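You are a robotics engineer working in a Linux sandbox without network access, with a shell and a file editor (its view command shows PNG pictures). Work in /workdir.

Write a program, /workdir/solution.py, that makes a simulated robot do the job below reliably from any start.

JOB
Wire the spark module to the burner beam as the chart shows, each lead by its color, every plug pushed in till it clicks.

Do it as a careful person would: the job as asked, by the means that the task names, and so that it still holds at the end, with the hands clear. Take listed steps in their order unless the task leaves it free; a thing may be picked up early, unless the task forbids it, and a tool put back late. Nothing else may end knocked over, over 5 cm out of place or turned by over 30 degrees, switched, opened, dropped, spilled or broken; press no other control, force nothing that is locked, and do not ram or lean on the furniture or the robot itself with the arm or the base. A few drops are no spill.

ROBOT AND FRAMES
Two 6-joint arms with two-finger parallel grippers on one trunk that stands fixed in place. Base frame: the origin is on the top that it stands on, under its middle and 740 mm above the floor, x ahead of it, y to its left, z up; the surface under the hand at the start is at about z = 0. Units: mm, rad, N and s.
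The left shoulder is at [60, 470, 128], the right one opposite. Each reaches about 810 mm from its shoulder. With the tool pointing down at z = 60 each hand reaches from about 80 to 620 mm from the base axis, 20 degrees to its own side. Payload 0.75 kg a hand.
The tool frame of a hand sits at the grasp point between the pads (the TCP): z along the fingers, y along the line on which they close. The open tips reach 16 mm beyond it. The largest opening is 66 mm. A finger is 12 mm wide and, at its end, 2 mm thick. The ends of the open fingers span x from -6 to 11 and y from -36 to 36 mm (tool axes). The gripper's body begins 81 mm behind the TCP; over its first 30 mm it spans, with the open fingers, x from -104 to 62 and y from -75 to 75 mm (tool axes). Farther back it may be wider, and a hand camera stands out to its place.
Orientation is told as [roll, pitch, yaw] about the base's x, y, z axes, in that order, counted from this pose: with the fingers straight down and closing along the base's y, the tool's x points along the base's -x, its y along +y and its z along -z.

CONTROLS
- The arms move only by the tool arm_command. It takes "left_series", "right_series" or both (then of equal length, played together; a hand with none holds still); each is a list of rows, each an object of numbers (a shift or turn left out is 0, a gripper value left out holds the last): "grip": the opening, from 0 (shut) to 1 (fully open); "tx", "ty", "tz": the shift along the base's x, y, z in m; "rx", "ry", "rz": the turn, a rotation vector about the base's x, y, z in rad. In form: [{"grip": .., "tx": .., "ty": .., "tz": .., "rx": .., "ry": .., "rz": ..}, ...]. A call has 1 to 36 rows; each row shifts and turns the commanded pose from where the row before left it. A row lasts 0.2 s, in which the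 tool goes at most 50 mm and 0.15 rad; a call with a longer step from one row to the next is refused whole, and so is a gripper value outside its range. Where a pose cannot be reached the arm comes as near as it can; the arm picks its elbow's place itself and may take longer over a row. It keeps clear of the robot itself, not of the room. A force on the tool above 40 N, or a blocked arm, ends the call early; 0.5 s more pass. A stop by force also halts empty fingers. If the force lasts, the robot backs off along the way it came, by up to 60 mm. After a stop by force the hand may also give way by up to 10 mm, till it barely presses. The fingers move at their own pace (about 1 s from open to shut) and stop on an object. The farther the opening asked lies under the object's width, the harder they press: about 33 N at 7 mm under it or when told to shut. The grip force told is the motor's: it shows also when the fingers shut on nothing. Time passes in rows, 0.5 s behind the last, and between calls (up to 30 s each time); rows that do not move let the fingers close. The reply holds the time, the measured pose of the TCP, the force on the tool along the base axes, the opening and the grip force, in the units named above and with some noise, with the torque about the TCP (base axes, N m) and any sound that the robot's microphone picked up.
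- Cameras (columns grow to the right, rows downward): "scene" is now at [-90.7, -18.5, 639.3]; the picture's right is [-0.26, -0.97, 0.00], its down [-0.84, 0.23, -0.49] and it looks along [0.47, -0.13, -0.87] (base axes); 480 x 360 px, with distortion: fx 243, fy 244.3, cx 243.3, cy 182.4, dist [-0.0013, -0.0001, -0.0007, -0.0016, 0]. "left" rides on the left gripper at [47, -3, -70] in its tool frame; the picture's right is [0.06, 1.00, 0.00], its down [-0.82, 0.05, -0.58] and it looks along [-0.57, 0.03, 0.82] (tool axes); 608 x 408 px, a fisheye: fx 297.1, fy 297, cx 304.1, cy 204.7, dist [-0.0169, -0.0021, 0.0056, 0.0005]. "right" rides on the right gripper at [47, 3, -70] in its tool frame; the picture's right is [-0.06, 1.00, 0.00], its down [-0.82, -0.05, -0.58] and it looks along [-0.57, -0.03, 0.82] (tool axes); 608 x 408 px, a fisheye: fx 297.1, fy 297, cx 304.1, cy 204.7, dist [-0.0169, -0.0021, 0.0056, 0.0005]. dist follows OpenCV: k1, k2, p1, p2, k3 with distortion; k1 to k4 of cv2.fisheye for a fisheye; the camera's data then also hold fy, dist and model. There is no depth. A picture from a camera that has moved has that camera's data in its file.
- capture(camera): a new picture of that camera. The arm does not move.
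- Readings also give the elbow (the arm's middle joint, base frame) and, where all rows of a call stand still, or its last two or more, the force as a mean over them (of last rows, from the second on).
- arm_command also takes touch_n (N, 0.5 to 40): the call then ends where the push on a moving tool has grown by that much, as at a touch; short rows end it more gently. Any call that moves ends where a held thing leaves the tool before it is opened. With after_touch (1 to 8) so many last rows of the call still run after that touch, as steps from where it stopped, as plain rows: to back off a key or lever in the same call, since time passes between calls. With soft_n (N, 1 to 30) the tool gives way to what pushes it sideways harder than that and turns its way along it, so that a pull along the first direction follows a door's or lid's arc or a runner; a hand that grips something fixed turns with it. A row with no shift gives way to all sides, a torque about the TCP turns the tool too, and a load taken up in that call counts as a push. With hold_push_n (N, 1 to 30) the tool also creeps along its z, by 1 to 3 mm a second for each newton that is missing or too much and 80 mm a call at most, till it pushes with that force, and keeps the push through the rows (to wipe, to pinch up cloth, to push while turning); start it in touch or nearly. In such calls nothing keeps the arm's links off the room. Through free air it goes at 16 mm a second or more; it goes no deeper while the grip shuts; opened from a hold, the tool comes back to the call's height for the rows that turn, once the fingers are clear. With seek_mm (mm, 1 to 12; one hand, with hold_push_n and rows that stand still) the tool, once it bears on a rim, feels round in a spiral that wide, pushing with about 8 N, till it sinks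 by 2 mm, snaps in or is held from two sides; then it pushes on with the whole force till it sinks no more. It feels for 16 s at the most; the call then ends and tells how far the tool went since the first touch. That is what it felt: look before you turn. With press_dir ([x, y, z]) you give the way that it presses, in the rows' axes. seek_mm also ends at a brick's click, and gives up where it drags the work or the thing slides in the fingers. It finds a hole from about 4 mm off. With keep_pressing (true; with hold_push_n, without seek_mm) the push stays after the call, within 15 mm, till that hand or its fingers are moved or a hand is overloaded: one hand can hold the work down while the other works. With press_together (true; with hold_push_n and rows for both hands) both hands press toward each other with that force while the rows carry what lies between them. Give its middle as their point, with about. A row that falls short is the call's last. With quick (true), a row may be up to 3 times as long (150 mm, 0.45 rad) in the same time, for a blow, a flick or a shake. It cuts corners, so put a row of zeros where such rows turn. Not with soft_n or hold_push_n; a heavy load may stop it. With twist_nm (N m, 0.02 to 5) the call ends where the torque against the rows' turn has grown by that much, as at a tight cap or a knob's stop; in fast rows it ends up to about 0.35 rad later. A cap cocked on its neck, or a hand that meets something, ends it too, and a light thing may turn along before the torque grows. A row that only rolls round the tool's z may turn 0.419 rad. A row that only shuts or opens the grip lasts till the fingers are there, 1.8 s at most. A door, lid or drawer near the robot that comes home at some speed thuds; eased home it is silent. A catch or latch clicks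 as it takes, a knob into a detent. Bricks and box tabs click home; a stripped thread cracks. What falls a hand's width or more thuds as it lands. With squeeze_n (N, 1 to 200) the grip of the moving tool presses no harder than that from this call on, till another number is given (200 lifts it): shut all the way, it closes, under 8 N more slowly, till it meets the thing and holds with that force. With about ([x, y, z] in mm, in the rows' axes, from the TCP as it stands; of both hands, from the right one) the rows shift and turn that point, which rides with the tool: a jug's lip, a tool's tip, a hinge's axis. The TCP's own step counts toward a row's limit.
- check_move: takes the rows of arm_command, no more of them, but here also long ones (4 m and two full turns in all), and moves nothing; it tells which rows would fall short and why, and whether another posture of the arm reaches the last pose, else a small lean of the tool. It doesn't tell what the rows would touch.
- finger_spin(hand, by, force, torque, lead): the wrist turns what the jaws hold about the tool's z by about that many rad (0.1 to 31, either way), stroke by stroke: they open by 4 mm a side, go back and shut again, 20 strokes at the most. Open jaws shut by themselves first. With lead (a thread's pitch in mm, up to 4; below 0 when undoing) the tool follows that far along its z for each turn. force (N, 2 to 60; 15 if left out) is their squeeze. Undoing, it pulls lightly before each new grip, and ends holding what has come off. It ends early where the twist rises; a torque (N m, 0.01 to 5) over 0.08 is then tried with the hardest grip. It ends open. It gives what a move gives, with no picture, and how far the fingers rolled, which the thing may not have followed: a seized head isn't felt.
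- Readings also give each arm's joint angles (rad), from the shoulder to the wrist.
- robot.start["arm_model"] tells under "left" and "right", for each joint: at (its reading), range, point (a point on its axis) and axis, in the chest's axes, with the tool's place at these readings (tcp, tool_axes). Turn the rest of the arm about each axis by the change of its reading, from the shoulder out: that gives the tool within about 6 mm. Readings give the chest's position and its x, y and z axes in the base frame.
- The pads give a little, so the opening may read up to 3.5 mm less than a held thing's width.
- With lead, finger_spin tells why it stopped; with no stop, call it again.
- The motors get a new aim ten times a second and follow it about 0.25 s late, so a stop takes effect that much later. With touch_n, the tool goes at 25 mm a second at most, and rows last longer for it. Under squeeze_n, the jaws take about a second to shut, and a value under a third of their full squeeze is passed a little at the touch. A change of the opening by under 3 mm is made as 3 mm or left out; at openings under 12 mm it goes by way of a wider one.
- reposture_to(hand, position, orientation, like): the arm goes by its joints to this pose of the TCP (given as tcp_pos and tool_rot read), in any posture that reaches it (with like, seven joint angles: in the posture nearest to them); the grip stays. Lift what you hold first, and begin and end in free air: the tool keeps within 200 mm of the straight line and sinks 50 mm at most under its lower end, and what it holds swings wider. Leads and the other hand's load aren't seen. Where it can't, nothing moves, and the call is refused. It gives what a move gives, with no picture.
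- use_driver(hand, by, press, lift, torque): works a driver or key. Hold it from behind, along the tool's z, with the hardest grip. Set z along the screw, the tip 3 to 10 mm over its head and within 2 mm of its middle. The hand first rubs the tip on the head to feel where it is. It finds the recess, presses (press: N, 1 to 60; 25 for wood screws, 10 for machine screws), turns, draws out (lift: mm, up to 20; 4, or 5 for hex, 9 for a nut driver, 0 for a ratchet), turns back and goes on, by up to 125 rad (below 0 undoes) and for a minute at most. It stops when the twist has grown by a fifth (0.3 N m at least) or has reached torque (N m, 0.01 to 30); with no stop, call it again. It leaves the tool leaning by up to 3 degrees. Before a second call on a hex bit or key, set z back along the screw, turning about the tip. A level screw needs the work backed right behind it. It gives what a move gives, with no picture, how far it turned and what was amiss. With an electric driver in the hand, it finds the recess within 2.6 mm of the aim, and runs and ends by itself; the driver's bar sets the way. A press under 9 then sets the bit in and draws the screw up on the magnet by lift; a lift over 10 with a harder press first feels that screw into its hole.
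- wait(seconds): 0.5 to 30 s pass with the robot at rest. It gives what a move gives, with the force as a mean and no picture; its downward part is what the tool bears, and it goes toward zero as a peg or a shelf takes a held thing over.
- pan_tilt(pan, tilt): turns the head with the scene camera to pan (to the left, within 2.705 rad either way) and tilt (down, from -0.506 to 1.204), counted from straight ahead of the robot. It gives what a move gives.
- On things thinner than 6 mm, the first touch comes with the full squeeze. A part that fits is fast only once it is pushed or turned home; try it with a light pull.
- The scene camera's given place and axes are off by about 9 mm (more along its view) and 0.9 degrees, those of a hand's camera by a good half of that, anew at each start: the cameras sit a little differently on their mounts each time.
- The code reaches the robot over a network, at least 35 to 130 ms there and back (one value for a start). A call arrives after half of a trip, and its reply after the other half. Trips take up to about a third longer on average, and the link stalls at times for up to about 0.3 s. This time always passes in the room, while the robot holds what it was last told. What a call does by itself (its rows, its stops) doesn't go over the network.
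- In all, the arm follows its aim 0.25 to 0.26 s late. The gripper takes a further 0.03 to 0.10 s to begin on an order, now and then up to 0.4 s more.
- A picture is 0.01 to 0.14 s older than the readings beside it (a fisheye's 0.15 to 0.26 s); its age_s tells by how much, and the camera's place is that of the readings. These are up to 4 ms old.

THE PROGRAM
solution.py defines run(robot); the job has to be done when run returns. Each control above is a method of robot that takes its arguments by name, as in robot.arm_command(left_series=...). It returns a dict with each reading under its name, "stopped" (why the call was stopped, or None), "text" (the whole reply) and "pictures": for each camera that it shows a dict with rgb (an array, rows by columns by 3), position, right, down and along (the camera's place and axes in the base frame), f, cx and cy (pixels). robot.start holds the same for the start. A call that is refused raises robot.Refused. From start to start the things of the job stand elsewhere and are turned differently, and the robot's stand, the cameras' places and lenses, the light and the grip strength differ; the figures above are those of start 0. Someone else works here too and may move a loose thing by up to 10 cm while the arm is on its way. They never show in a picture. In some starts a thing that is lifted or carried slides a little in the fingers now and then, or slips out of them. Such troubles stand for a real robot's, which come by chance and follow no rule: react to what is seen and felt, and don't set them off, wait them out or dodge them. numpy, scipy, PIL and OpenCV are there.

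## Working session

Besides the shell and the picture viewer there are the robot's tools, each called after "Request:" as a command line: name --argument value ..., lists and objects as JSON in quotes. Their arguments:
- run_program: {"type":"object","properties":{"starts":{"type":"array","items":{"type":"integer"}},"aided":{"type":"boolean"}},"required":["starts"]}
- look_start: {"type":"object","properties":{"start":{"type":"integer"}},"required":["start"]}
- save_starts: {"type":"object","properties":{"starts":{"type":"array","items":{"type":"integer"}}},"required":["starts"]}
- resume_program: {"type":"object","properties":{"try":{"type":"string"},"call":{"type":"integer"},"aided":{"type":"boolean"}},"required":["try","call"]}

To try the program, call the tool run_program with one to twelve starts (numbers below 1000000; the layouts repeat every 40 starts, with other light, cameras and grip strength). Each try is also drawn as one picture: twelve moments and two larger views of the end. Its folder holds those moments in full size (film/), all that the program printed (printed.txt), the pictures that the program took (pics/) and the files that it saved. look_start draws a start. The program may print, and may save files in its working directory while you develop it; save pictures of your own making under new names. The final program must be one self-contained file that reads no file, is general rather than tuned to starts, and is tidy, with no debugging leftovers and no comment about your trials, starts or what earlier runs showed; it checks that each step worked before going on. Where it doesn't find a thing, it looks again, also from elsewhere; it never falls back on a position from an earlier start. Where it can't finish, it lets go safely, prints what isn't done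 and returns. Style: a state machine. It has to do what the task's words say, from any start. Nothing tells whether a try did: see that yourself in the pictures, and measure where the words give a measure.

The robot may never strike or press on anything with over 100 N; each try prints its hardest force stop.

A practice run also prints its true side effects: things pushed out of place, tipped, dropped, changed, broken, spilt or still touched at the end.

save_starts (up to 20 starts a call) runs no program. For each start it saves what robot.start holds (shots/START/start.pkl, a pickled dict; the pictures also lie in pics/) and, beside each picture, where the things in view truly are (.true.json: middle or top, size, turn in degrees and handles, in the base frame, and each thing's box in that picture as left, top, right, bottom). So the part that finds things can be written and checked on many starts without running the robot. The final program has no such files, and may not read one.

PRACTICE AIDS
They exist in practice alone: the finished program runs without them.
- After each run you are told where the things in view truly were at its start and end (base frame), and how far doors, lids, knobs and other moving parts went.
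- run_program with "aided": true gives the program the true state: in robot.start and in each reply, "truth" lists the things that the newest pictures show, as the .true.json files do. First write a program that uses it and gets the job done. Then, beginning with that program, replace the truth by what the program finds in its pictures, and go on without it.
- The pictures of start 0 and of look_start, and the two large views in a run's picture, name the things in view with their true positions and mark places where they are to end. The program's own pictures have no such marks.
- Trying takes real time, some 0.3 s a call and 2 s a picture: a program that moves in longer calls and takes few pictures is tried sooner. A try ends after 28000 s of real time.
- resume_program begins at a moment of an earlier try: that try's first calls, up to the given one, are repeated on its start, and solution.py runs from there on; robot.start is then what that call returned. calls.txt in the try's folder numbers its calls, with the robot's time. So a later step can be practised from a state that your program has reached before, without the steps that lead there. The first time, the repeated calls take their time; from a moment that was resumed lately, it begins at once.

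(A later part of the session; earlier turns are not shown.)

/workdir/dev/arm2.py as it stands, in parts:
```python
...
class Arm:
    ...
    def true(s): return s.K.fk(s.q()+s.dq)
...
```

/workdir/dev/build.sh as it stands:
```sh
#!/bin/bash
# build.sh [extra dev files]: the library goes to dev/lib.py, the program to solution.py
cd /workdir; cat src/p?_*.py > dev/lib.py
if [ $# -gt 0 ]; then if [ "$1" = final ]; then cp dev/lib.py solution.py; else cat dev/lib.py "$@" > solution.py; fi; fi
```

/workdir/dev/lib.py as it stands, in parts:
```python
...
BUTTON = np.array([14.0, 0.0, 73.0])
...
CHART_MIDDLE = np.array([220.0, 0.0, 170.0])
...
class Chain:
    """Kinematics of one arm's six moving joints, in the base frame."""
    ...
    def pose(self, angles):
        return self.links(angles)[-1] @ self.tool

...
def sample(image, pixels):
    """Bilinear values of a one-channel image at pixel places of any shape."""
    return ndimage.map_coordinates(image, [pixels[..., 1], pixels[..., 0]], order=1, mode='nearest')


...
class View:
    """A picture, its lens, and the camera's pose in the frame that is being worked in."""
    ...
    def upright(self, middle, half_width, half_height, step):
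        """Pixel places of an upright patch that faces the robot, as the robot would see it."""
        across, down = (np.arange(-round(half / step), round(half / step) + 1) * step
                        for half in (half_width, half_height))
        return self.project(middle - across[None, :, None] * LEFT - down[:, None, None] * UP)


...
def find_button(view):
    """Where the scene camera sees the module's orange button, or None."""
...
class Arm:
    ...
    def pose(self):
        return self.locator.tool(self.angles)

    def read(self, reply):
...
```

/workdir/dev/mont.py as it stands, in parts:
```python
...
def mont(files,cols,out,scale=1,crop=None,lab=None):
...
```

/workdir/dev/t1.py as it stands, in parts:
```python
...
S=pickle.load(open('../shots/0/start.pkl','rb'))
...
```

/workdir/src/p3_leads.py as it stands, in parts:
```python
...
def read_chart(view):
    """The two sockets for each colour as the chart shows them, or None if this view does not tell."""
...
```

```bash
cd /workdir; cat src/p4_arm.py; cat dev/t1.py; cat dev/t7.py; cat dev/mont.py dev/show.py
```

```text
# ---------------------------------------------------------------- one arm

class Trouble(Exception):
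    """A step has not worked."""


class Arm:
    """Moves one hand to true poses in the work frame, making up for the joints' friction and sag."""

    STIFFNESS = np.array([170, 250, 350, 100, 160, 30]) * 1e3
    FRICTION = np.array([2.5, 17, 8, 3, 4, 3]) * 1e-3
    SCATTER = np.array([1, 2, 2, 3, 3, 3]) * 1e-3
    HULL = np.array([[x, y, -81] for x in (-104, -20, 62) for y in (-75, 0, 75)]
                    + [[x, y, -110] for x in (-104, 62) for y in (-75, 75)]
                    + [[65, y, -60] for y in (-20, 20)]
                    + [[x, y, z] for x, z in ((-12, -30), (18, -30), (-6, 0), (11, 0), (2, 16)) for y in (-18, 18)])

    def __init__(self, robot, side):
        self.robot, self.side, self.sign = robot, side, SIDES[side]
        self.chain = Chain(robot.start, side)
        self.locator = Locator(self.chain)
        self.read(robot.start)
        self.aim = self.chain.pose(self.angles)
        self.lag = np.c_[np.zeros(6), self.FRICTION]
        self.lag_cover = np.array([np.diag([0.01, 0.001 + 0.15 * friction]) ** 2 for friction in self.FRICTION])
        self.way = np.zeros(6)

    @property
    def pose(self):
        return self.locator.tool(self.angles)

    def read(self, reply):
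        def reading(name):
            return np.array(reply[f'{self.side}_{name}'], float)

        pose = frame(reading('tcp_pos'), Rotation.from_euler('xyz', reading('tool_rot')).as_matrix() @ FINGERS_DOWN)
        self.angles = self.chain.solve(pose, reading('joint angles')[self.chain.moving])[0]
        self.opening, self.squeeze = float(reading('grip_width')), float(reading('gripper_force'))
        self.force = reading('force')
        self.clicked = any(sound in str(reply.get('heard')) for sound in ('snap', 'click'))

    def strain(self, angles):
        """Nil for an easy posture; over 1 near full stretch, a straight wrist or a joint's limit."""
        room = np.minimum(angles - self.chain.limits[:, 0], self.chain.limits[:, 1] - angles).min()
        return max((1.05 - angles[2]) / 0.55, (0.7 - angles[4]) / 0.45, (0.35 - room) / 0.25, 0)

    def collides(self, pose, seated):
        x, y, z = carry(pose, self.HULL).T
        module = (x > -3) & (np.abs(y) < MODULE_HALF_WIDTH + 3) & (z < BUTTON[2] + 10)
        beam = (x > MODULE_DEPTH - 3) & (np.abs(y) < BEAM_HALF_WIDTH + 25) & (z < BEAM_HEIGHT + 10)
        plugs = [(x > socket.place[0] - 55) & (np.hypot(y - socket.place[1], z - SOCKET_HEIGHT) < 11)
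                 for socket in seated]
        in_base = carry(self.locator.parts()[1] @ pose, np.vstack([self.HULL, [[0, 0, -200]]]))
        return ((module | beam | (x > 150) | (z < -4)).any() or np.any(plugs)
                or np.linalg.norm(in_base[:, :2], axis=1).min() < 85
                or np.linalg.norm(in_base[:, :2] - self.chain.points[0, :2], axis=1).min() < 130)

    def effort(self, poses, seated=()):
        """The worst strain over the poses; infinite if one is out of reach or would collide."""
        worst = 0.0
        for pose in poses:
            if self.collides(pose, seated):
                return np.inf
            in_base = self.locator.parts()[1] @ pose
            swing = np.arctan2(*(in_base[:2, 3] - self.chain.points[0, :2])[::-1])
            twist = wrap(np.arctan2(-in_base[0, 1], in_base[1, 1]) - swing)
            sense = self.chain.axes[0, 2]
            angles, miss = self.locator.solve(pose, np.array([sense * swing, 0.7, 1.3, 0, 1.1, -sense * twist]))
            worst = max(worst, self.strain(angles))
            if miss > 0.5 or worst > 1:
                return np.inf
        return worst

    def route(self, goals, pace):
        """Joint angles along straight lines through the goals, with a rest at each."""
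        path, angles, pose = [], self.angles, self.pose
        for goal in goals:
            shift, rotation = difference(pose, goal)
            count = int(max(np.linalg.norm(shift) / pace, np.linalg.norm(rotation) / 0.12)) + 1
            for share in np.arange(1, count + 1) / count:
                between = frame(pose[:3, 3] + share * shift, turn(share * rotation) @ pose[:3, :3])
                angles, miss = self.locator.solve(between, angles)
                if miss > 3:
                    raise Trouble(f'the {self.side} arm cannot reach there')
                path.append(angles)
            path.append(angles)
            pose = goal
        return path

    def send(self, rows):
        before = self.angles
        for first in range(0, len(rows), 36):
            reply = self.robot.arm_command(**{f'{self.side}_series': rows[first:first + 36]})
            self.read(reply)
            if reply['stopped']:
                self.aim = self.chain.pose(self.angles)
                self.lag[:, 0] = 0
                self.lag_cover[:, 0, 0] += 0.005 ** 2
                raise Trouble(f"the {self.side} arm was stopped: {reply['stopped']}")
        self.locator.travel(400 * np.linalg.norm(self.angles - before))

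    def move(self, *goals, pace=42.0, opening=None, push=None):
        """Go through the goals; with push, end by pressing along the work frame's x with that force."""
        start, rows = self.angles, []
        path = self.route(goals, pace)
        loads = np.zeros(len(path))
        if push is not None:
            path += [path[-1]] * 2
            loads = np.r_[loads[1:], 0.5, 1, 1] * push
        lever = self.chain.jacobian(path[-1])[1][:3].T @ self.locator.parts()[1][:3, 0] / self.STIFFNESS
        for before, angles, load in zip([start] + path, path, loads):
            self.way = np.where(np.abs(angles - before) > 0.0005, np.sign(angles - before), self.way)
            command = angles + self.lag[:, 0] + self.way * self.lag[:, 1] + load * lever
            aim = self.chain.pose(command)
            shift, rotation = difference(self.aim, aim)
            count = int(max(np.linalg.norm(shift) / 49, np.linalg.norm(rotation) / 0.145)) + 1
            steps = np.r_[shift / 1000, rotation] / count
            rows += [dict(zip(('tx', 'ty', 'tz', 'rx', 'ry', 'rz'), steps.tolist())) for _ in range(count)]
            self.aim = aim
        if opening is not None:
            rows[0]['grip'] = opening / FULL_OPENING
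        self.send(rows)
        if push is None:
            self.learn(command - self.angles, self.angles - start)

    def learn(self, lags, travel):
        """Update each joint's steady lag and friction from how far it has stayed behind its command."""
        for joint, (lag, cover) in enumerate(zip(self.lag, self.lag_cover)):
            cover[0, 0] += (0.03 * np.linalg.norm(travel)) ** 2 + 0.0005 ** 2
            slope = np.array([1, self.way[joint]])
            surprise = lags[joint] - slope @ lag
            if abs(travel[joint]) > 0.002 or surprise * self.way[joint] > 0:
                gain = cover @ slope / (slope @ cover @ slope + self.SCATTER[joint] ** 2)
                lag += gain * np.clip(surprise, -0.03, 0.03)
                cover -= np.outer(gain, slope @ cover)

    def grip(self, opening):
        self.send([{'grip': opening / FULL_OPENING}, {'tx': 0.0}, {'tx': 0.0}])

    def picture(self):
        return View(self.robot.capture(camera=self.side)['pictures'][self.side])

    def look(self, seated=(), held=None):
        """A picture with its pose corrected by the sockets in view; fingers and known plugs are masked."""
        view = self.picture()
        view.mount, view.opening = self.locator.mount, self.opening
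        view.pose = self.pose @ view.mount
        hide_fingers(view)
        for plug in [home(socket) for socket in seated] + ([] if held is None else [self.pose @ held]):
            view.open[plug_patch(view, plug, 0.8)] = 0
        view.marks = self.locator.register(view, self.angles, seated)
        return view


def home(socket):
    """The pose of a plug that is pushed all the way into a socket."""
    return frame(socket.place - BARREL_HALF * AHEAD)


def grasp_pose(pitch, along, depth, flipped=False):
    """The tool's pose in a plug's or cable's frame: pads at x = along, fingertips depth under the axis."""
    height = 16.3 * np.cos(pitch) + 7.3 * np.sin(pitch) - depth
    ahead = (height - 2.3 * np.sin(pitch)) * np.tan(pitch) - 2.3 * np.cos(pitch)
    return (frame(along * AHEAD, turn(UP * np.pi * flipped))
            @ frame([-ahead, 0, height], hand_axes(pitch=pitch)))
from lib import *
import pickle,time,glob
from mont import mont
np.set_printoptions(precision=2,suppress=True,linewidth=200)
def mk(s,h,b):
    l=Locator(Chain(s,h));l.place_work(b-BUTTON);return l
def rd(ch,st,h):
    T=frame(st[h+'_tcp_pos'],Rotation.from_euler('xyz',st[h+'_tool_rot']).as_matrix()@FINGERS_DOWN)
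    return ch.solve(T,np.array(st[h+'_joint angles'])[ch.moving])[0]
def pics(run):
    for d in pickle.load(open(glob.glob(f'../runs/{run}_*/log.pkl')[0],'rb')):
        if 'left_tcp_pos' in d: st=d
        for h,p in d['pictures'].items():
            if h!='scene': yield h,p,st,d
S=pickle.load(open('../shots/0/start.pkl','rb'))
def setup():
    b=find_button(View(S['pictures']['scene']))
    L={h:mk(S,h,b) for h in SIDES}
    for h in SIDES:
        F=[(View(p),st[h+'_grip_width']) for hh,p,st,d in pics('009') if hh==h and d['tag']=='fing' and st[h+'_grip_width']>5]
        L[h].mount,ok=fit_mount(h,*zip(*F));print(h,[f[1] for f in F],L[h].mount[:3,3],ok)
    return L
if __name__=='__main__':
    L=setup();ims=[];OBS=[]
    for run in('004','005'):
        for h,p,st,d in pics(run):
            l=L[h];q=rd(l.chain,st,h);v=View(p);l.travel(100);T=l.tool(q);v.pose=T@l.mount;v.mount=l.mount;v.opening=st[h+'_grip_width'];hide_fingers(v)
            t=time.time();f=l.register(v,q,());T2=l.tool(q);OBS.append((h,q,v,f))
            r=[np.linalg.norm(v.project(MARKS[i].place)-f[i]) for i in f]
            print(h[0],len(f),'jump',T2[:3,3]-T[:3,3],'rms %.2f'%np.sqrt(np.mean(np.square(r+[0]))),'dq',np.degrees(l.state[:6]),l.state[6:13],'loc',l.state[16:19],'%.1f'%(time.time()-t))
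            im=(v.rgb[...,::-1]*(1+(1-v.open[...,None])*[0,0,2])).clip(0,255).astype(np.uint8).copy()
            for i in f: cv2.circle(im,tuple(np.round(f[i]).astype(int)),3,(0,255,0),-1)
            ims.append(im)
    mont(ims[::5],3,'../v/a.png')
    pickle.dump(OBS,open('obs.pkl','wb'));pickle.dump(L,open('loc.pkl','wb'))
from t1 import *
OBS=pickle.load(open('obs.pkl','rb'));ims=[]
for k in(11,29,32):
    view=OBS[k][2];pixels = view.upright(CHART_MIDDLE, 240, 190, 1.0)
    value = sample(view.rgb.max(2), pixels)
    dark = ndimage.binary_fill_holes(value < 0.42 * np.percentile(value, 90));o=ndimage.binary_opening(dark, np.ones((13, 17)))
    ims.append(np.dstack([value,dark*120+value/2,o*200]).astype(np.uint8))
mont(ims,3,'../v/a.png')
import sys,cv2,numpy as np
def mont(files,cols,out,scale=1,crop=None,lab=None):
    ims=[]
    for i,f in enumerate(files):
        im=cv2.imread(f) if isinstance(f,str) else f.copy()
        if crop: im=im[crop[1]:crop[3],crop[0]:crop[2]]
        if scale!=1: im=cv2.resize(im,None,fx=scale,fy=scale,interpolation=cv2.INTER_CUBIC if scale>1 else cv2.INTER_AREA)
        im=im.copy()
        if lab: cv2.putText(im,str(lab[i]),(3,14),0,0.5,(0,255,255),1)
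        ims.append(im)
    h=max(i.shape[0] for i in ims);w=max(i.shape[1] for i in ims)
    rows=(len(ims)+cols-1)//cols
    M=np.zeros((rows*h,cols*w,3),np.uint8)
    for i,im in enumerate(ims):
        M[i//cols*h:i//cols*h+im.shape[0],i%cols*w:i%cols*w+im.shape[1]]=im
    cv2.imwrite(out,M)
import sys,pickle,glob
from mont import *
r=sorted(glob.glob(f'/workdir/runs/{sys.argv[1]}_*'))[0]
f=[x for x in sorted(glob.glob(r+'/pics/*.png')) if '000_' not in x]
sel=eval('f'+(sys.argv[2] if len(sys.argv)>2 else ''))
sc=float(sys.argv[3]) if len(sys.argv)>3 else 1
mont(sel,int(2.5/sc),'/workdir/v/a.png',scale=sc,lab=[x.split('/')[-1][:-4] for x in sel])
print(len(f))
```

View /workdir/start0/pics/000_scene.png

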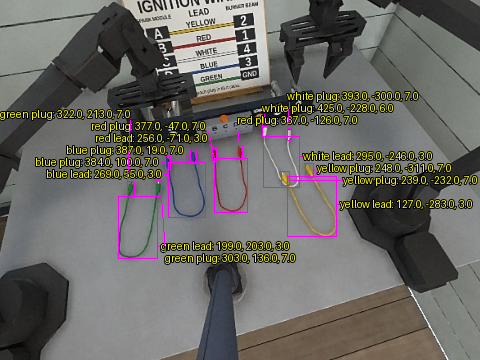

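```bash
cd /workdir; cat dev/base.py; cat dev/e8.py; tail -40 runs/011_start0/printed.txt; ls runs/011_start0 shots/0 shots/0/pics; cat dev/t3.py
```

```text
import numpy as np, pickle, cv2, time
from scipy.spatial.transform import Rotation as Rot
R0=np.diag([-1.,1,-1])
LOG=[]
def rpy(r): return Rot.from_euler('xyz',r).as_matrix()
class Bot:
    def __init__(s,robot):
        s.r=robot; s.last=robot.start; s.note(robot.start,'start')
    def note(s,rep,tag):
        s.last=rep
        d={k:v for k,v in rep.items() if k!='pictures'}
        d['tag']=tag
        d['pictures']={c:dict(p) for c,p in (rep.get('pictures') or {}).items()}
        LOG.append(d)
        return rep
    def pose(s,h):
        return np.array(s.st[h+'_tcp_pos']),rpy(s.st[h+'_tool_rot'])
    @property
    def st(s):
        for d in LOG[::-1]:
            if 'left_tcp_pos' in d: return d
    def rel(s,h,d=(0,0,0),rv=(0,0,0),n=None,grip=None,still=0,tag='',**kw):
        d=np.array(d,float);rv=np.array(rv,float)
        n=n or int(max(1,np.ceil(np.linalg.norm(d)/40),np.ceil(np.linalg.norm(rv)/0.12)))
        row=dict(zip(['tx','ty','tz','rx','ry','rz'],[float(x) for x in np.r_[d/1000/n,rv/n]]))
        if grip is not None: row['grip']=grip
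        t=time.time()
        rep=s.r.arm_command(**{h+'_series':[dict(row) for _ in range(n)]+[{'tx':0.0} for _ in range(still)]},**kw)
        s.note(rep,tag)
        print(tag,h,'d',d.round(1),'->',rep[h+'_tcp_pos'],rep[h+'_tool_rot'],'F',rep[h+'_force'],'w',rep[h+'_grip_width'],rep['stopped'],list(rep.get('pictures') or []),'t',rep['time_s'],round(time.time()-t,1))
        return rep
    def to(s,h,p,r=(0,0,0),**kw):
        p0,R=s.pose(h)
        return s.rel(h,np.array(p)-p0,Rot.from_matrix(rpy(r)@R.T).as_rotvec(),**kw)
    def cap(s,c,tag=''):
        t=time.time()
        rep=s.r.capture(camera=c); s.note(rep,tag); print('cap',c,tag,round(time.time()-t,1)); return rep['pictures'][c]
def dump(): pickle.dump(LOG,open('log.pkl','wb'))
def run(robot):
    b=Bot(robot)
    try:
        l=Arm(b,'left',[-2.69,-0.85,0.21,6.39,0.78,-1.27])
        R=rpy([0,0,-0.03])@rpy([0,-0.5,0])@R0
        l.move([375,100,60],R,grip=0.5)
        l.move([375,100,35],R);l.move([375,100,27],R);l.move([375,100,23.5],R)
        l.send([],grip=0,still=3)
        l.move([375,100,50],R)
        def tip(tag=''):
            b.cap('left',tag)
            t=[t for t in b.last['truth'] if t['name']=='blue plug' and t['centre'][2]>15][0]
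            y=np.radians(t['yaw']+90);e=np.radians(t['tilt']-90)
            r=np.array(t['centre'])+25*np.array([np.cos(y),np.sin(y),0]);print('TIP',tag,r-hole,t['yaw'],t['tilt'],t['foot_top_z'],np.array(b.st['left_force']));return r
        l.move([400,145,50],R)
        for hole,o in [([472,144.85,32.],o) for o in ([0,2,0],[0,-3,0],[0,0,3],[0,0,-3],[0,4,0])]+[([440,-32.5,32.],o) for o in ([0,0,0],[0,2,0],[0,0,-2],[0,-3,0],[0,0,3])]:
            hole=np.array(hole);offs=[];print('TEST',o)
            if hole[0]<450 and not any(o): l.move([370,100,70],R);l.move([370,-32,70],R);l.move([378,-32,52],R)
            for gap in (15,8,3):
                offs.append(tip('ap')-l.true()[0]);off=np.mean(offs[-2:],0)
                l.move(hole+o-[gap,0,0]-off,R)
            tip('before')
            l.move(hole+o+[5,0,0]-off,R,learn=False,step=2)
            tip('after')
            l.move(hole+o-[24,0,0]-off,R,step=10)
    finally: dump()
TIP ap [-8.   0.6 -2. ] -92.0 98 [19.0, 41.0] [-6.1 13.1  0.1]
  mv [402.9 -32.7  47.6] err [-0.1 -1.1  1.2] eq [ 0.6  1.6 -7.   2.   2.9 -2.8] F [-6.4 11.8 -0.3] w 11.7
cap left before 0.9
TIP before [-2.  -1.8 -1. ] -93.0 98 [20.0, 42.0] [-6.4 11.8 -0.3]
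  mv [410.9 -32.7  47.6] err [-4.8 -0.1 -1.2] eq [ 6.3 -8.7 19.3  1.8 -5.9  3.3] F [-9.1 16.8 -0.6] w 11.7
cap left after 1.0
TIP after [ 1.   0.2 -3. ] -93.0 98 [18.0, 40.0] [-9.1 16.8 -0.6]
  mv [381.9 -32.7  47.6] err [-0.5  0.6 -2.2] eq [ 1.4  1.3  5.9 -4.8 -3.2 -1.1] F [  8.7 -20.1  -2.4] w 11.7
TEST [0, -3, 0]
cap left ap 0.9
TIP ap [-24.    1.2  -4. ] -93.0 98 [17.0, 39.0] [  8.7 -20.1  -2.4]
  mv [390.5 -36.4  49.4] err [-0.3  0.   2.5] eq [-0.7 -7.7  5.6  3.6 -3.6  1.3] F [-7.9 18.6 -1.2] w 11.7
cap left ap 0.9
TIP ap [-15.   -3.8   2. ] -93.0 98 [23.0, 45.0] [-7.9 18.6 -1.2]
  mv [397.4 -35.9  49.6] err [-0.1  0.2  0.8] eq [-0.4 -1.9  0.6  1.7  0.8  6.5] F [-8.2 18.1 -0.2] w 11.7
cap left ap 0.9
TIP ap [-8.  -2.4  1. ] -92.0 98 [22.0, 44.0] [-8.2 18.1 -0.2]
  mv [402.2 -36.   49.7] err [ 0.4 -0.3 -0.4] eq [-0.6  4.8 -8.3  1.8  5.3 -2.8] F [-7.9 19.2 -0.3] w 11.7
cap left before 0.9
TIP before [-3.  -3.8 -1. ] -93.0 98 [20.0, 42.0] [-7.9 19.2 -0.3]
  mv [410.2 -36.   49.7] err [-6.2 -0.9 -0.8] eq [10.2 -4.3  9.5 -0.4  5.3 12.2] F [-14.5  24.2   0.8] w 11.7
cap left after 1.1
TIP after [-2.  -3.4 -1. ] -92.0 98 [20.0, 42.0] [-14.5  24.2   0.8]
  mv [381.2 -36.   49.7] err [ 0.2  0.6 -2.5] eq [ 0.5  4.4  1.1 -4.9 -0.1  3.1] F [  7.4 -20.1  -0.8] w 11.7
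TEST [0, 0, 3]
cap left ap 0.9
TIP ap [-24.   -2.8  -2. ] -93.0 98 [19.0, 41.0] [  7.4 -20.1  -0.8]
  mv [390.5 -32.5  52.1] err [ 0.4 -1.4  1.3] eq [-0.6 -3.   1.9  1.8 -8.7 -4. ] F [ 1.4 -6.4 -4.3] w 11.7
cap left ap 0.9
TIP ap [-15.   -1.8   4. ] -93.0 98 [25.0, 47.0] [ 1.4 -6.4 -4.3]
  mv [397.7 -32.3  52.3] err [-0.3  0.7  1. ] eq [-0.4 -5.1  5.9  0.9 -1.7  4.5] F [-8.1 18.8 -1.7] w 11.7
cap left ap 0.9
TIP ap [-8.   1.6  4. ] -92.0 98 [25.0, 47.0] [-8.1 18.8 -1.7]
  mv [402.7 -32.7  52.3] err [-0.9  0.6 -0.1] eq [ 0.5 -6.4 12.5 -0.3 -7.3  2.8] F [-8.2 17.3 -1.4] w 11.7
cap left before 0.8
TIP before [-4.   0.2  3. ] -93.0 98 [24.0, 46.0] [-8.2 17.3 -1.4]
  mv [410.7 -32.7  52.3] err [-6.7 -2.4  0.2] eq [11.   1.3 -5.7  5.6 14.7  7. ] F [-15.4  23.    0.6] w 11.7
cap left after 1.0
TIP after [-2.  -2.4  3. ] -92.0 97 [24.0, 46.0] [-15.4  23.    0.6]
  mv [381.7 -32.7  52.3] err [ 0.3 -0.1 -0.8] eq [ -0.2   8.  -13.4   2.2  12.2  -4.8] F [  7.4 -19.4  -2.3] w 11.7
runs/011_start0:
calls.txt
film
film.png
log.pkl
pics
printed.txt
solution.py

shots/0:
pics
start.pkl

shots/0/pics:
000_left.json
000_left.png
000_left.true.json
000_right.json
000_right.png
000_right.true.json
000_scene.json
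000_scene.png
000_scene.true.json
from t1 import *
import json,sys
ims=[];Q=[]
for i in range(int(sys.argv[1]),int(sys.argv[2])):
    s=pickle.load(open(f'../shots/{i}/start.pkl','rb'));b=find_button(View(s['pictures']['scene']))
    for h in SIDES:
        l=Locator(Chain(s,h),b-BUTTON);v=View(s['pictures'][h]);l.mount,ok=fit_mount(h,[v],[66.]);q=rd(l.chain,s,h)
        T=l.tool(q);v.pose=T@l.mount;v.mount=l.mount;v.opening=66.;hide_fingers(v);f=l.register(v,q,());c=Colours(v);W=l.parts()[1]
        tr=[t for t in json.load(open(f'../shots/{i}/pics/000_{h}.true.json'))['things'] if 'plug' in t['name']]
        im=v.rgb[...,::-1].astype(np.uint8).copy();o=[];hit=set()
        for col in COLOURS:
            for qu,p in find_plugs(v,col):
                w=W@p;cen=carry(w,[3,0,0]);d=[np.linalg.norm(cen[:2]-t['centre'][:2]) if col in t['name'] else 999 for t in tr]+[999];k=np.argmin(d)
                good=d[k]<40 and abs(wrap(yaw_of(w)-np.radians(tr[k]['yaw']+90)))<.25
                if good: hit.add(k);Q.append((qu,d[k],np.degrees(wrap(yaw_of(w)-np.radians(tr[k]['yaw']+90)))))
                else: o.append(f'FP {col} {qu:.2f} d{d[k]:.0f}')
                cv2.line(im,*[tuple(np.int32(v.project(carry(p,[x,0,0])))) for x in(0,40)],(0,255,0) if good else (255,0,255),1)
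        for k,t in enumerate(tr):
            X=carry(inv(W),t['centre']);uv=v.project(X)
            if k not in hit and v.sees(uv+12*STAR[:,1:]).all() and v.grain(X)<1.7: o.append(f"MISS {t['name']} g{v.grain(X):.1f}");cv2.circle(im,tuple(np.int32(uv)),14,(255,0,255))
        print(i,h[0],'mount %.2f'%ok,'marks',len(f),'yaw %.1f'%np.degrees(l.state[9]),len(hit),o)
        if o: ims.append(im[:230])
print(np.percentile(Q,[2,10,50,90,98],axis=0).T)
mont(ims[:15],3,'../v/a.png')
```

```bash
cd /workdir/dev; ./build.sh; cat > t7.py <<'E'
from t1 import *
OBS=pickle.load(open('obs.pkl','rb'));ims=[]
for k in(11,29,32):
    view=OBS[k][2];pixels = view.upright(CHART_MIDDLE, 240, 190, 1.0)
    ims.append(np.dstack([sample(view.rgb[...,c], pixels) for c in (2,1,0)]).astype(np.uint8))
    print(view.eye, view.pose[:3,2])
for k in(11,29,32):
    ims.append(cv2.resize(OBS[k][2].rgb[...,::-1].astype(np.uint8),(481,323)))
mont(ims,3,'../v/a.png')
E
python t7.py
```

```text
[-214.69  -12.88  180.27] [ 0.9   0.01 -0.44]
[-135.15  -54.48  148.2 ] [ 0.88 -0.19 -0.43]
[-113.56  -60.93  126.96] [ 0.9   0.   -0.45]
```

View /workdir/v/a.png

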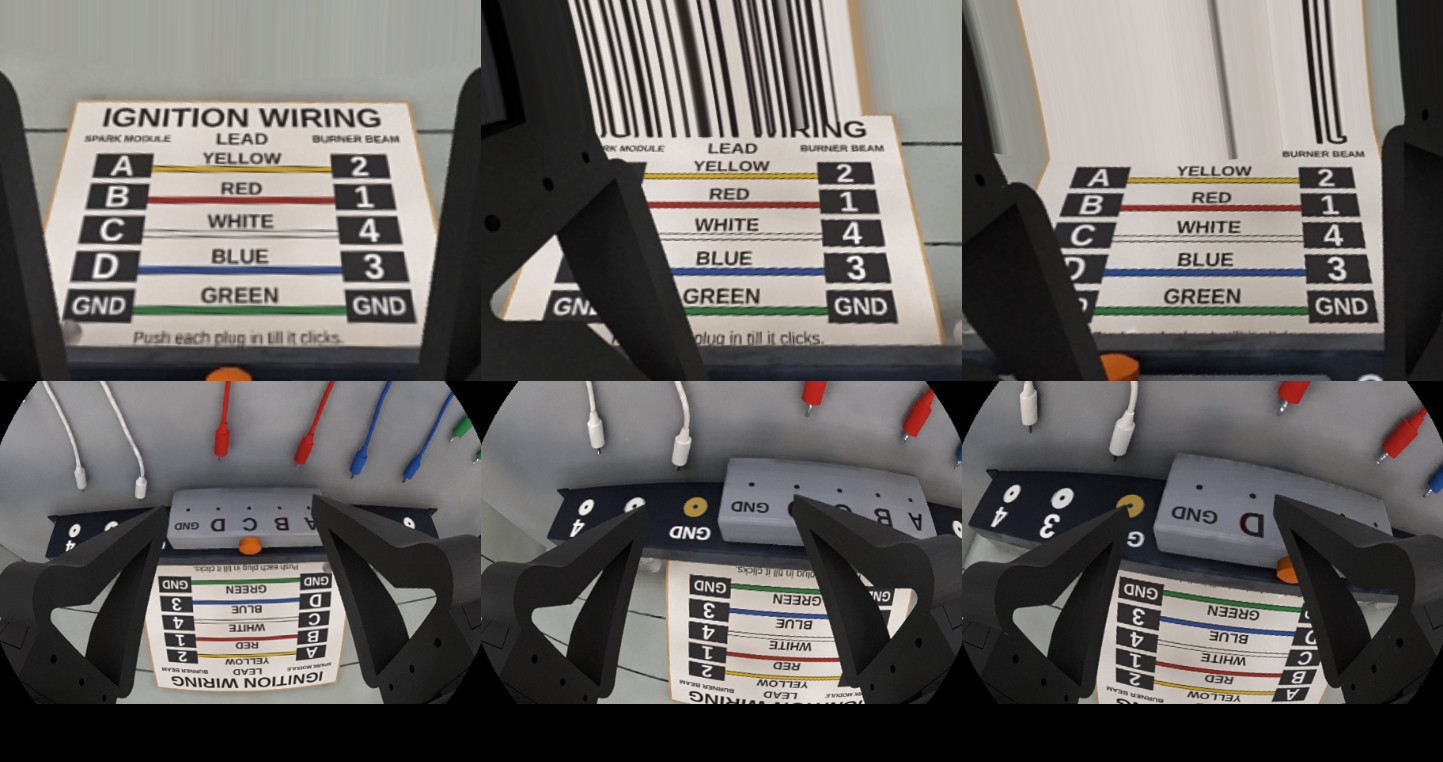

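```bash
cd /workdir; python - <<'E'
s=open('src/p3_leads.py').read()
s=s.replace("""    dark = ndimage.binary_fill_holes(value < 0.42 * np.percentile(value, 90))
    patches, count = ndimage.label(ndimage.binary_opening(dark, np.ones((13, 17))))
""","""    dark = ndimage.binary_closing(value < 0.45 * np.percentile(value, 90), np.ones((1, 7)))
    patches, count = ndimage.label(ndimage.binary_opening(ndimage.binary_fill_holes(dark), np.ones((15, 21))))
""")
open('src/p3_leads.py','w').write(s)
E
cd dev; ./build.sh; cat > t7.py <<'E'
from t1 import *
OBS=pickle.load(open('obs.pkl','rb'));ims=[]
for k in(11,29,32):
    view=OBS[k][2];pixels = view.upright(CHART_MIDDLE, 240, 190, 1.0)
    value = sample(view.rgb.max(2), pixels)
    dark = ndimage.binary_closing(value < 0.45 * np.percentile(value, 90), np.ones((1, 7)));o=ndimage.binary_opening(ndimage.binary_fill_holes(dark), np.ones((15, 21)))
    ims.append(np.dstack([value,dark*120+value/2,o*200]).astype(np.uint8))
    r=read_chart(view);print(r and {c:(a.label,b.label) for c,(a,b) in r.items()})
mont(ims,3,'../v/a.png')
E
python t7.py
```

```text
{'yellow': ('A', '2'), 'red': ('B', '1'), 'white': ('C', '4'), 'blue': ('D', '3'), 'green': ('GND', 'GND')}
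None
None
```

View /workdir/v/a.png

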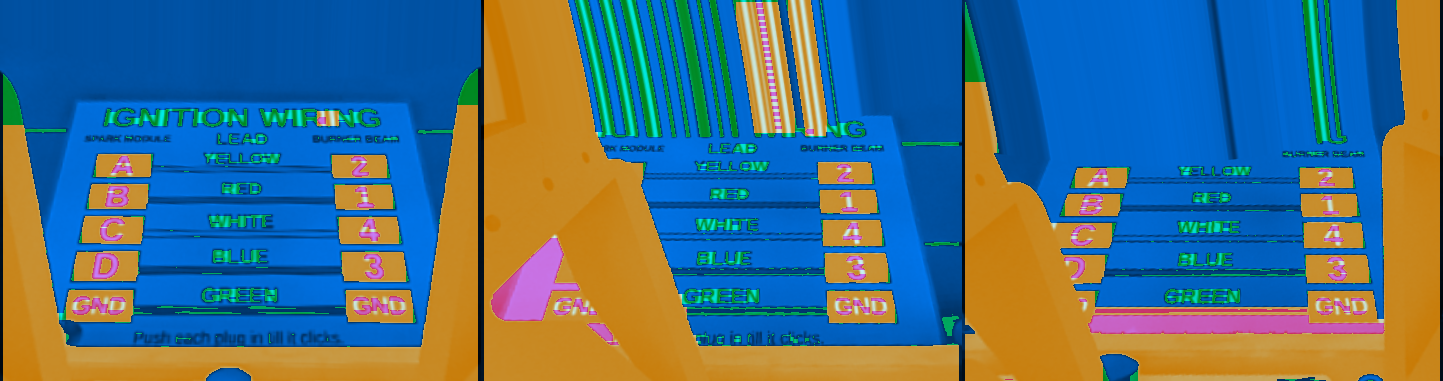

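```bash
cd /workdir/dev; cat > t8.py <<'E'
from t1 import *
import json
R=[]
for i in range(28):
    s=pickle.load(open(f'../shots/{i}/start.pkl','rb'));b=find_button(View(s['pictures']['scene']))
    tr={}
    for c in('scene','left','right'):
        for t in json.load(open(f'../shots/{i}/pics/000_{c}.true.json'))['things']:
            if 'plug' in t['name']: tr[(t['name'],tuple(t['centre']))]=t
    o=b-BUTTON if b is not None else np.zeros(3)
    print(i,np.round(s['left_tcp_pos']),np.round(s['right_tcp_pos']),o[:2].round(), ' '.join(f"{t['name'][0]}({t['centre'][0]-o[0]:.0f},{t['centre'][1]-o[1]:.0f})" for t in sorted(tr.values(),key=lambda t:-t['centre'][1])))
print(Chain(S,'left').limits,Chain(S,'left').axes,Chain(S,'left').points)
print({k:v for k,v in S.items() if k not in('pictures','arm_model','text')})
E
python t8.py
```

```text
0 [288.  33. 241.] [ 315. -277.  296.] [437. -99.] g(-115,312) g(-134,235) b(-53,199) b(-50,118) r(-60,52) r(-70,-27) w(-12,-129) y(-198,-133) w(-44,-201) y(-189,-212)
1 [396. 470. 204.] [ 282. -309.  349.] [459. -96.] g(-54,223) b(-116,169) g(-38,144) b(-116,122) r(-126,49) r(-142,-29) w(-100,-105) y(-86,-151) w(-91,-185) y(-77,-231)
2 [338. 109. 243.] [ 301. -186.  244.] [478. -43.] g(-156,230) b(-48,172) g(-152,150) b(-21,97) r(-81,31) r(-106,-45) w(-135,-93) w(-103,-167) y(-126,-229) y(-170,-299)
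3 [341.  98. 265.] [ 293. -200.  267.] [494. -38.] g(-177,211) g(-200,134) b(-66,123) b(-59,43) r(-121,11) r(-117,-69) w(-15,-132) w(-50,-204) y(-26,-310) y(-24,-390)
4 [345.  83. 242.] [ 302. -185.  279.] [500. -50.] g(-175,311) g(-128,245) b(-172,82) r(-104,58) b(-195,-8) r(-93,-21) w(-174,-92) w(-132,-158) y(-142,-223) y(-175,-297)
5 [329. 132. 243.] [ 334. -118.  243.] [476.   9.] g(-110,326) g(-126,247) b(-154,86) r(-106,52) b(-154,4) r(-93,-27) w(-58,-119) w(-68,-199) y(-131,-236) y(-146,-315)
6 [346.  78. 242.] [ 352. -226.  244.] [512. -45.] g(-59,323) g(-64,243) b(-149,198) b(-132,120) r(-127,42) r(-142,-35) w(-147,-88) w(-179,-161) y(-101,-234) y(-51,-296)
7 [288.  36. 279.] [ 338. -344.  287.] [ 435. -100.] g(-138,303) g(-106,229) b(-175,148) b(-138,79) r(-50,67) w(-126,-11) r(-40,-13) w(-160,-86) y(-47,-220) y(-46,-300)
8 [318. 156. 244.] [345. -81. 243.] [464.  49.] g(-23,231) g(15,159) b(-54,94) r(-84,52) b(-53,13) r(-82,-28) w(-36,-92) w(-37,-172) y(-125,-225) y(-129,-305)
9 [350.  60. 242.] [ 301. -187.  281.] [486. -32.] g(-51,342) g(-95,275) b(-134,139) b(-160,63) r(-67,38) r(-57,-42) w(-104,-86) w(-118,-165) y(-59,-244) y(-17,-312)
10 [340. 100. 242.] [ 302. -185.  244.] [505. -52.] g(-83,299) g(-43,230) b(-127,178) b(-147,100) r(-142,38) r(-110,-35) w(-94,-89) y(-207,-141) w(-62,-163) y(-178,-215)
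11 [348.  68. 242.] [ 312. -167.  244.] [499. -42.] g(-100,307) g(-111,228) b(-108,189) b(-88,111) r(-121,51) r(-127,-28) w(-156,-73) w(-167,-152) y(-73,-265) y(-31,-333)
12 [283.  65. 266.] [ 343. -240.  244.] [478. -43.] g(-63,301) g(-37,225) b(-67,160) b(-35,86) r(-82,25) r(-83,-56) w(-127,-99) w(-149,-176) y(-11,-237) y(-11,-317)
13 [319. 155. 272.] [347. -70. 242.] [481.  62.] g(-116,200) b(-163,142) g(-68,136) b(-146,62) r(-42,28) r(-73,-46) w(-49,-153) y(-177,-223) w(-49,-233) y(-183,-303)
14 [319. 154. 243.] [281. -72. 278.] [499.  38.] g(-180,332) g(-165,254) b(-84,151) b(-86,71) r(-125,28) r(-94,-46) w(-84,-104) w(-51,-177) y(-110,-249) y(-83,-325)
15 [286.  54. 287.] [ 291. -203.  295.] [473. -83.] g(-135,210) b(-51,179) g(-152,132) b(-35,100) r(-49,7) r(-30,-71) w(-50,-133) w(-60,-212) y(1,-297) y(5,-377)
16 [341.  98. 243.] [ 318. -157.  282.] [496. -58.] g(-164,315) g(-190,239) b(-90,184) b(-92,103) r(-118,46) r(-109,-34) w(-156,-105) w(-115,-173) y(-132,-249) y(-120,-323)
17 [290.  16. 241.] [ 319. -271.  244.] [ 454. -107.] g(-72,367) g(-84,288) b(-162,92) r(-77,25) b(-179,14) r(-99,-52) w(-89,-91) w(-79,-171) y(-168,-210) y(-208,-280)
18 [282.  70. 281.] [ 308. -174.  244.] [509. -46.] g(-79,303) g(-45,230) b(-113,188) b(-78,115) r(-116,46) r(-140,-32) w(-164,-103) w(-122,-169) y(-92,-250) y(-128,-321)
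19 [318. 156. 244.] [ 320. -152.  280.] [503.  -2.] g(-28,354) g(-52,278) b(-151,170) b(-152,89) r(-138,16) r(-115,-56) w(-115,-115) w(-131,-192) y(-80,-268) y(-41,-337)
20 [349.  61. 242.] [ 304. -181.  244.] [487. -53.] g(-31,334) g(-51,256) b(-199,81) r(-53,24) b(-178,4) r(-55,-56) w(-156,-73) w(-168,-149) y(-81,-215) y(-115,-287)
21 [282.  72. 289.] [ 304. -183.  244.] [505. -50.] g(-17,366) g(-28,286) b(-161,151) b(-185,74) r(-85,-62) w(-126,-106) r(-70,-141) w(-135,-175) y(-103,-231) y(-134,-303)
22 [344.  86. 243.] [ 304. -182.  244.] [508. -51.] g(-84,335) g(-61,258) b(-109,170) b(-90,92) r(-138,27) r(-108,-47) w(-103,-100) w(-133,-174) y(-130,-246) y(-141,-325)
23 [343.  90. 243.] [ 316. -162.  290.] [484. -48.] g(-74,309) g(-47,233) b(-53,174) b(-55,94) r(-49,50) r(-52,-30) w(-102,-110) y(-43,-144) w(-111,-190) y(-42,-224)
24 [277.  88. 285.] [ 356. -220.  244.] [518. -68.] g(-128,362) g(-119,282) b(-90,204) b(-104,125) r(-133,71) r(-139,-9) w(-119,-88) y(-182,-141) w(-109,-168) y(-208,-217)
25 [341.  97. 243.] [ 350. -229.  245.] [513. -41.] g(-191,212) b(-117,162) g(-221,132) b(-136,83) r(-107,20) r(-128,-56) w(-138,-107) w(-125,-186) y(-41,-308) y(-47,-388)
26 [350.  61. 242.] [ 318. -314.  304.] [481. -92.] g(-8,323) g(-37,249) b(-66,163) b(-94,88) r(-44,23) w(-151,-20) r(-78,-49) w(-142,-100) y(-84,-154) y(-68,-232)
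27 [341.  96. 243.] [ 306. -178.  244.] [507. -49.] g(-63,322) g(-73,242) b(-116,152) b(-111,73) r(-74,17) r(-116,-51) w(-34,-118) w(-76,-185) y(-37,-280) y(-67,-354)
[[-3.05  3.05]
 [-1.82  1.22]
 [ 0.03  3.11]
 [-3.05  3.05]
 [-1.83  2.2 ]
 [-3.05  3.05]] [[ 0.    0.   -1.  ]
 [ 0.89  0.46  0.  ]
 [ 0.89  0.46  0.  ]
 [-0.44  0.84 -0.3 ]
 [ 0.89  0.46 -0.  ]
 [ 0.01 -0.01  1.  ]] [[ 60.  470.1  80. ]
 [ 60.  470.1 128. ]
 [157.5 283.6 350. ]
 [245.8 114.8 410.7]
 [289.9  30.3 441.1]
 [289.   31.7 336.3]]
{'stopped': None, 'time_s': 0.0, 'left_tcp_pos': [288.1, 32.8, 241.4], 'left_tool_rot': [0.014, 0.009, -0.002], 'left_force': [-0.7, 0.7, -0.5], 'left_wrist_torque': [-0.02, -0.01, 0.0], 'left_grip_width': 66.0, 'left_gripper_force': 0.0, 'left_joint angles': [1.089, 0.562, 0.0, 0.7, 0.002, 1.895, 1.087], 'left_elbow': [157.1, 283.8, 349.9], 'right_tcp_pos': [314.8, -277.0, 295.7], 'right_tool_rot': [-0.007, 0.007, 0.0], 'right_force': [0.7, 0.9, -0.5], 'right_wrist_torque': [0.03, -0.01, 0.0], 'right_grip_width': 66.0, 'right_gripper_force': 0.0, 'right_joint angles': [0.649, -0.105, 0.0, 1.464, 0.0, 1.791, 0.649], 'right_elbow': [82.0, -453.1, 432.9], 'chest position': [0.0, 0.1, 128.0], 'chest axes': [[1.0, 0.0, 0.0], [0.0, 1.0, 0.0], [0.0, 0.0, 1.0]], 'head pan, tilt': [-0.26, 1.063]}
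```

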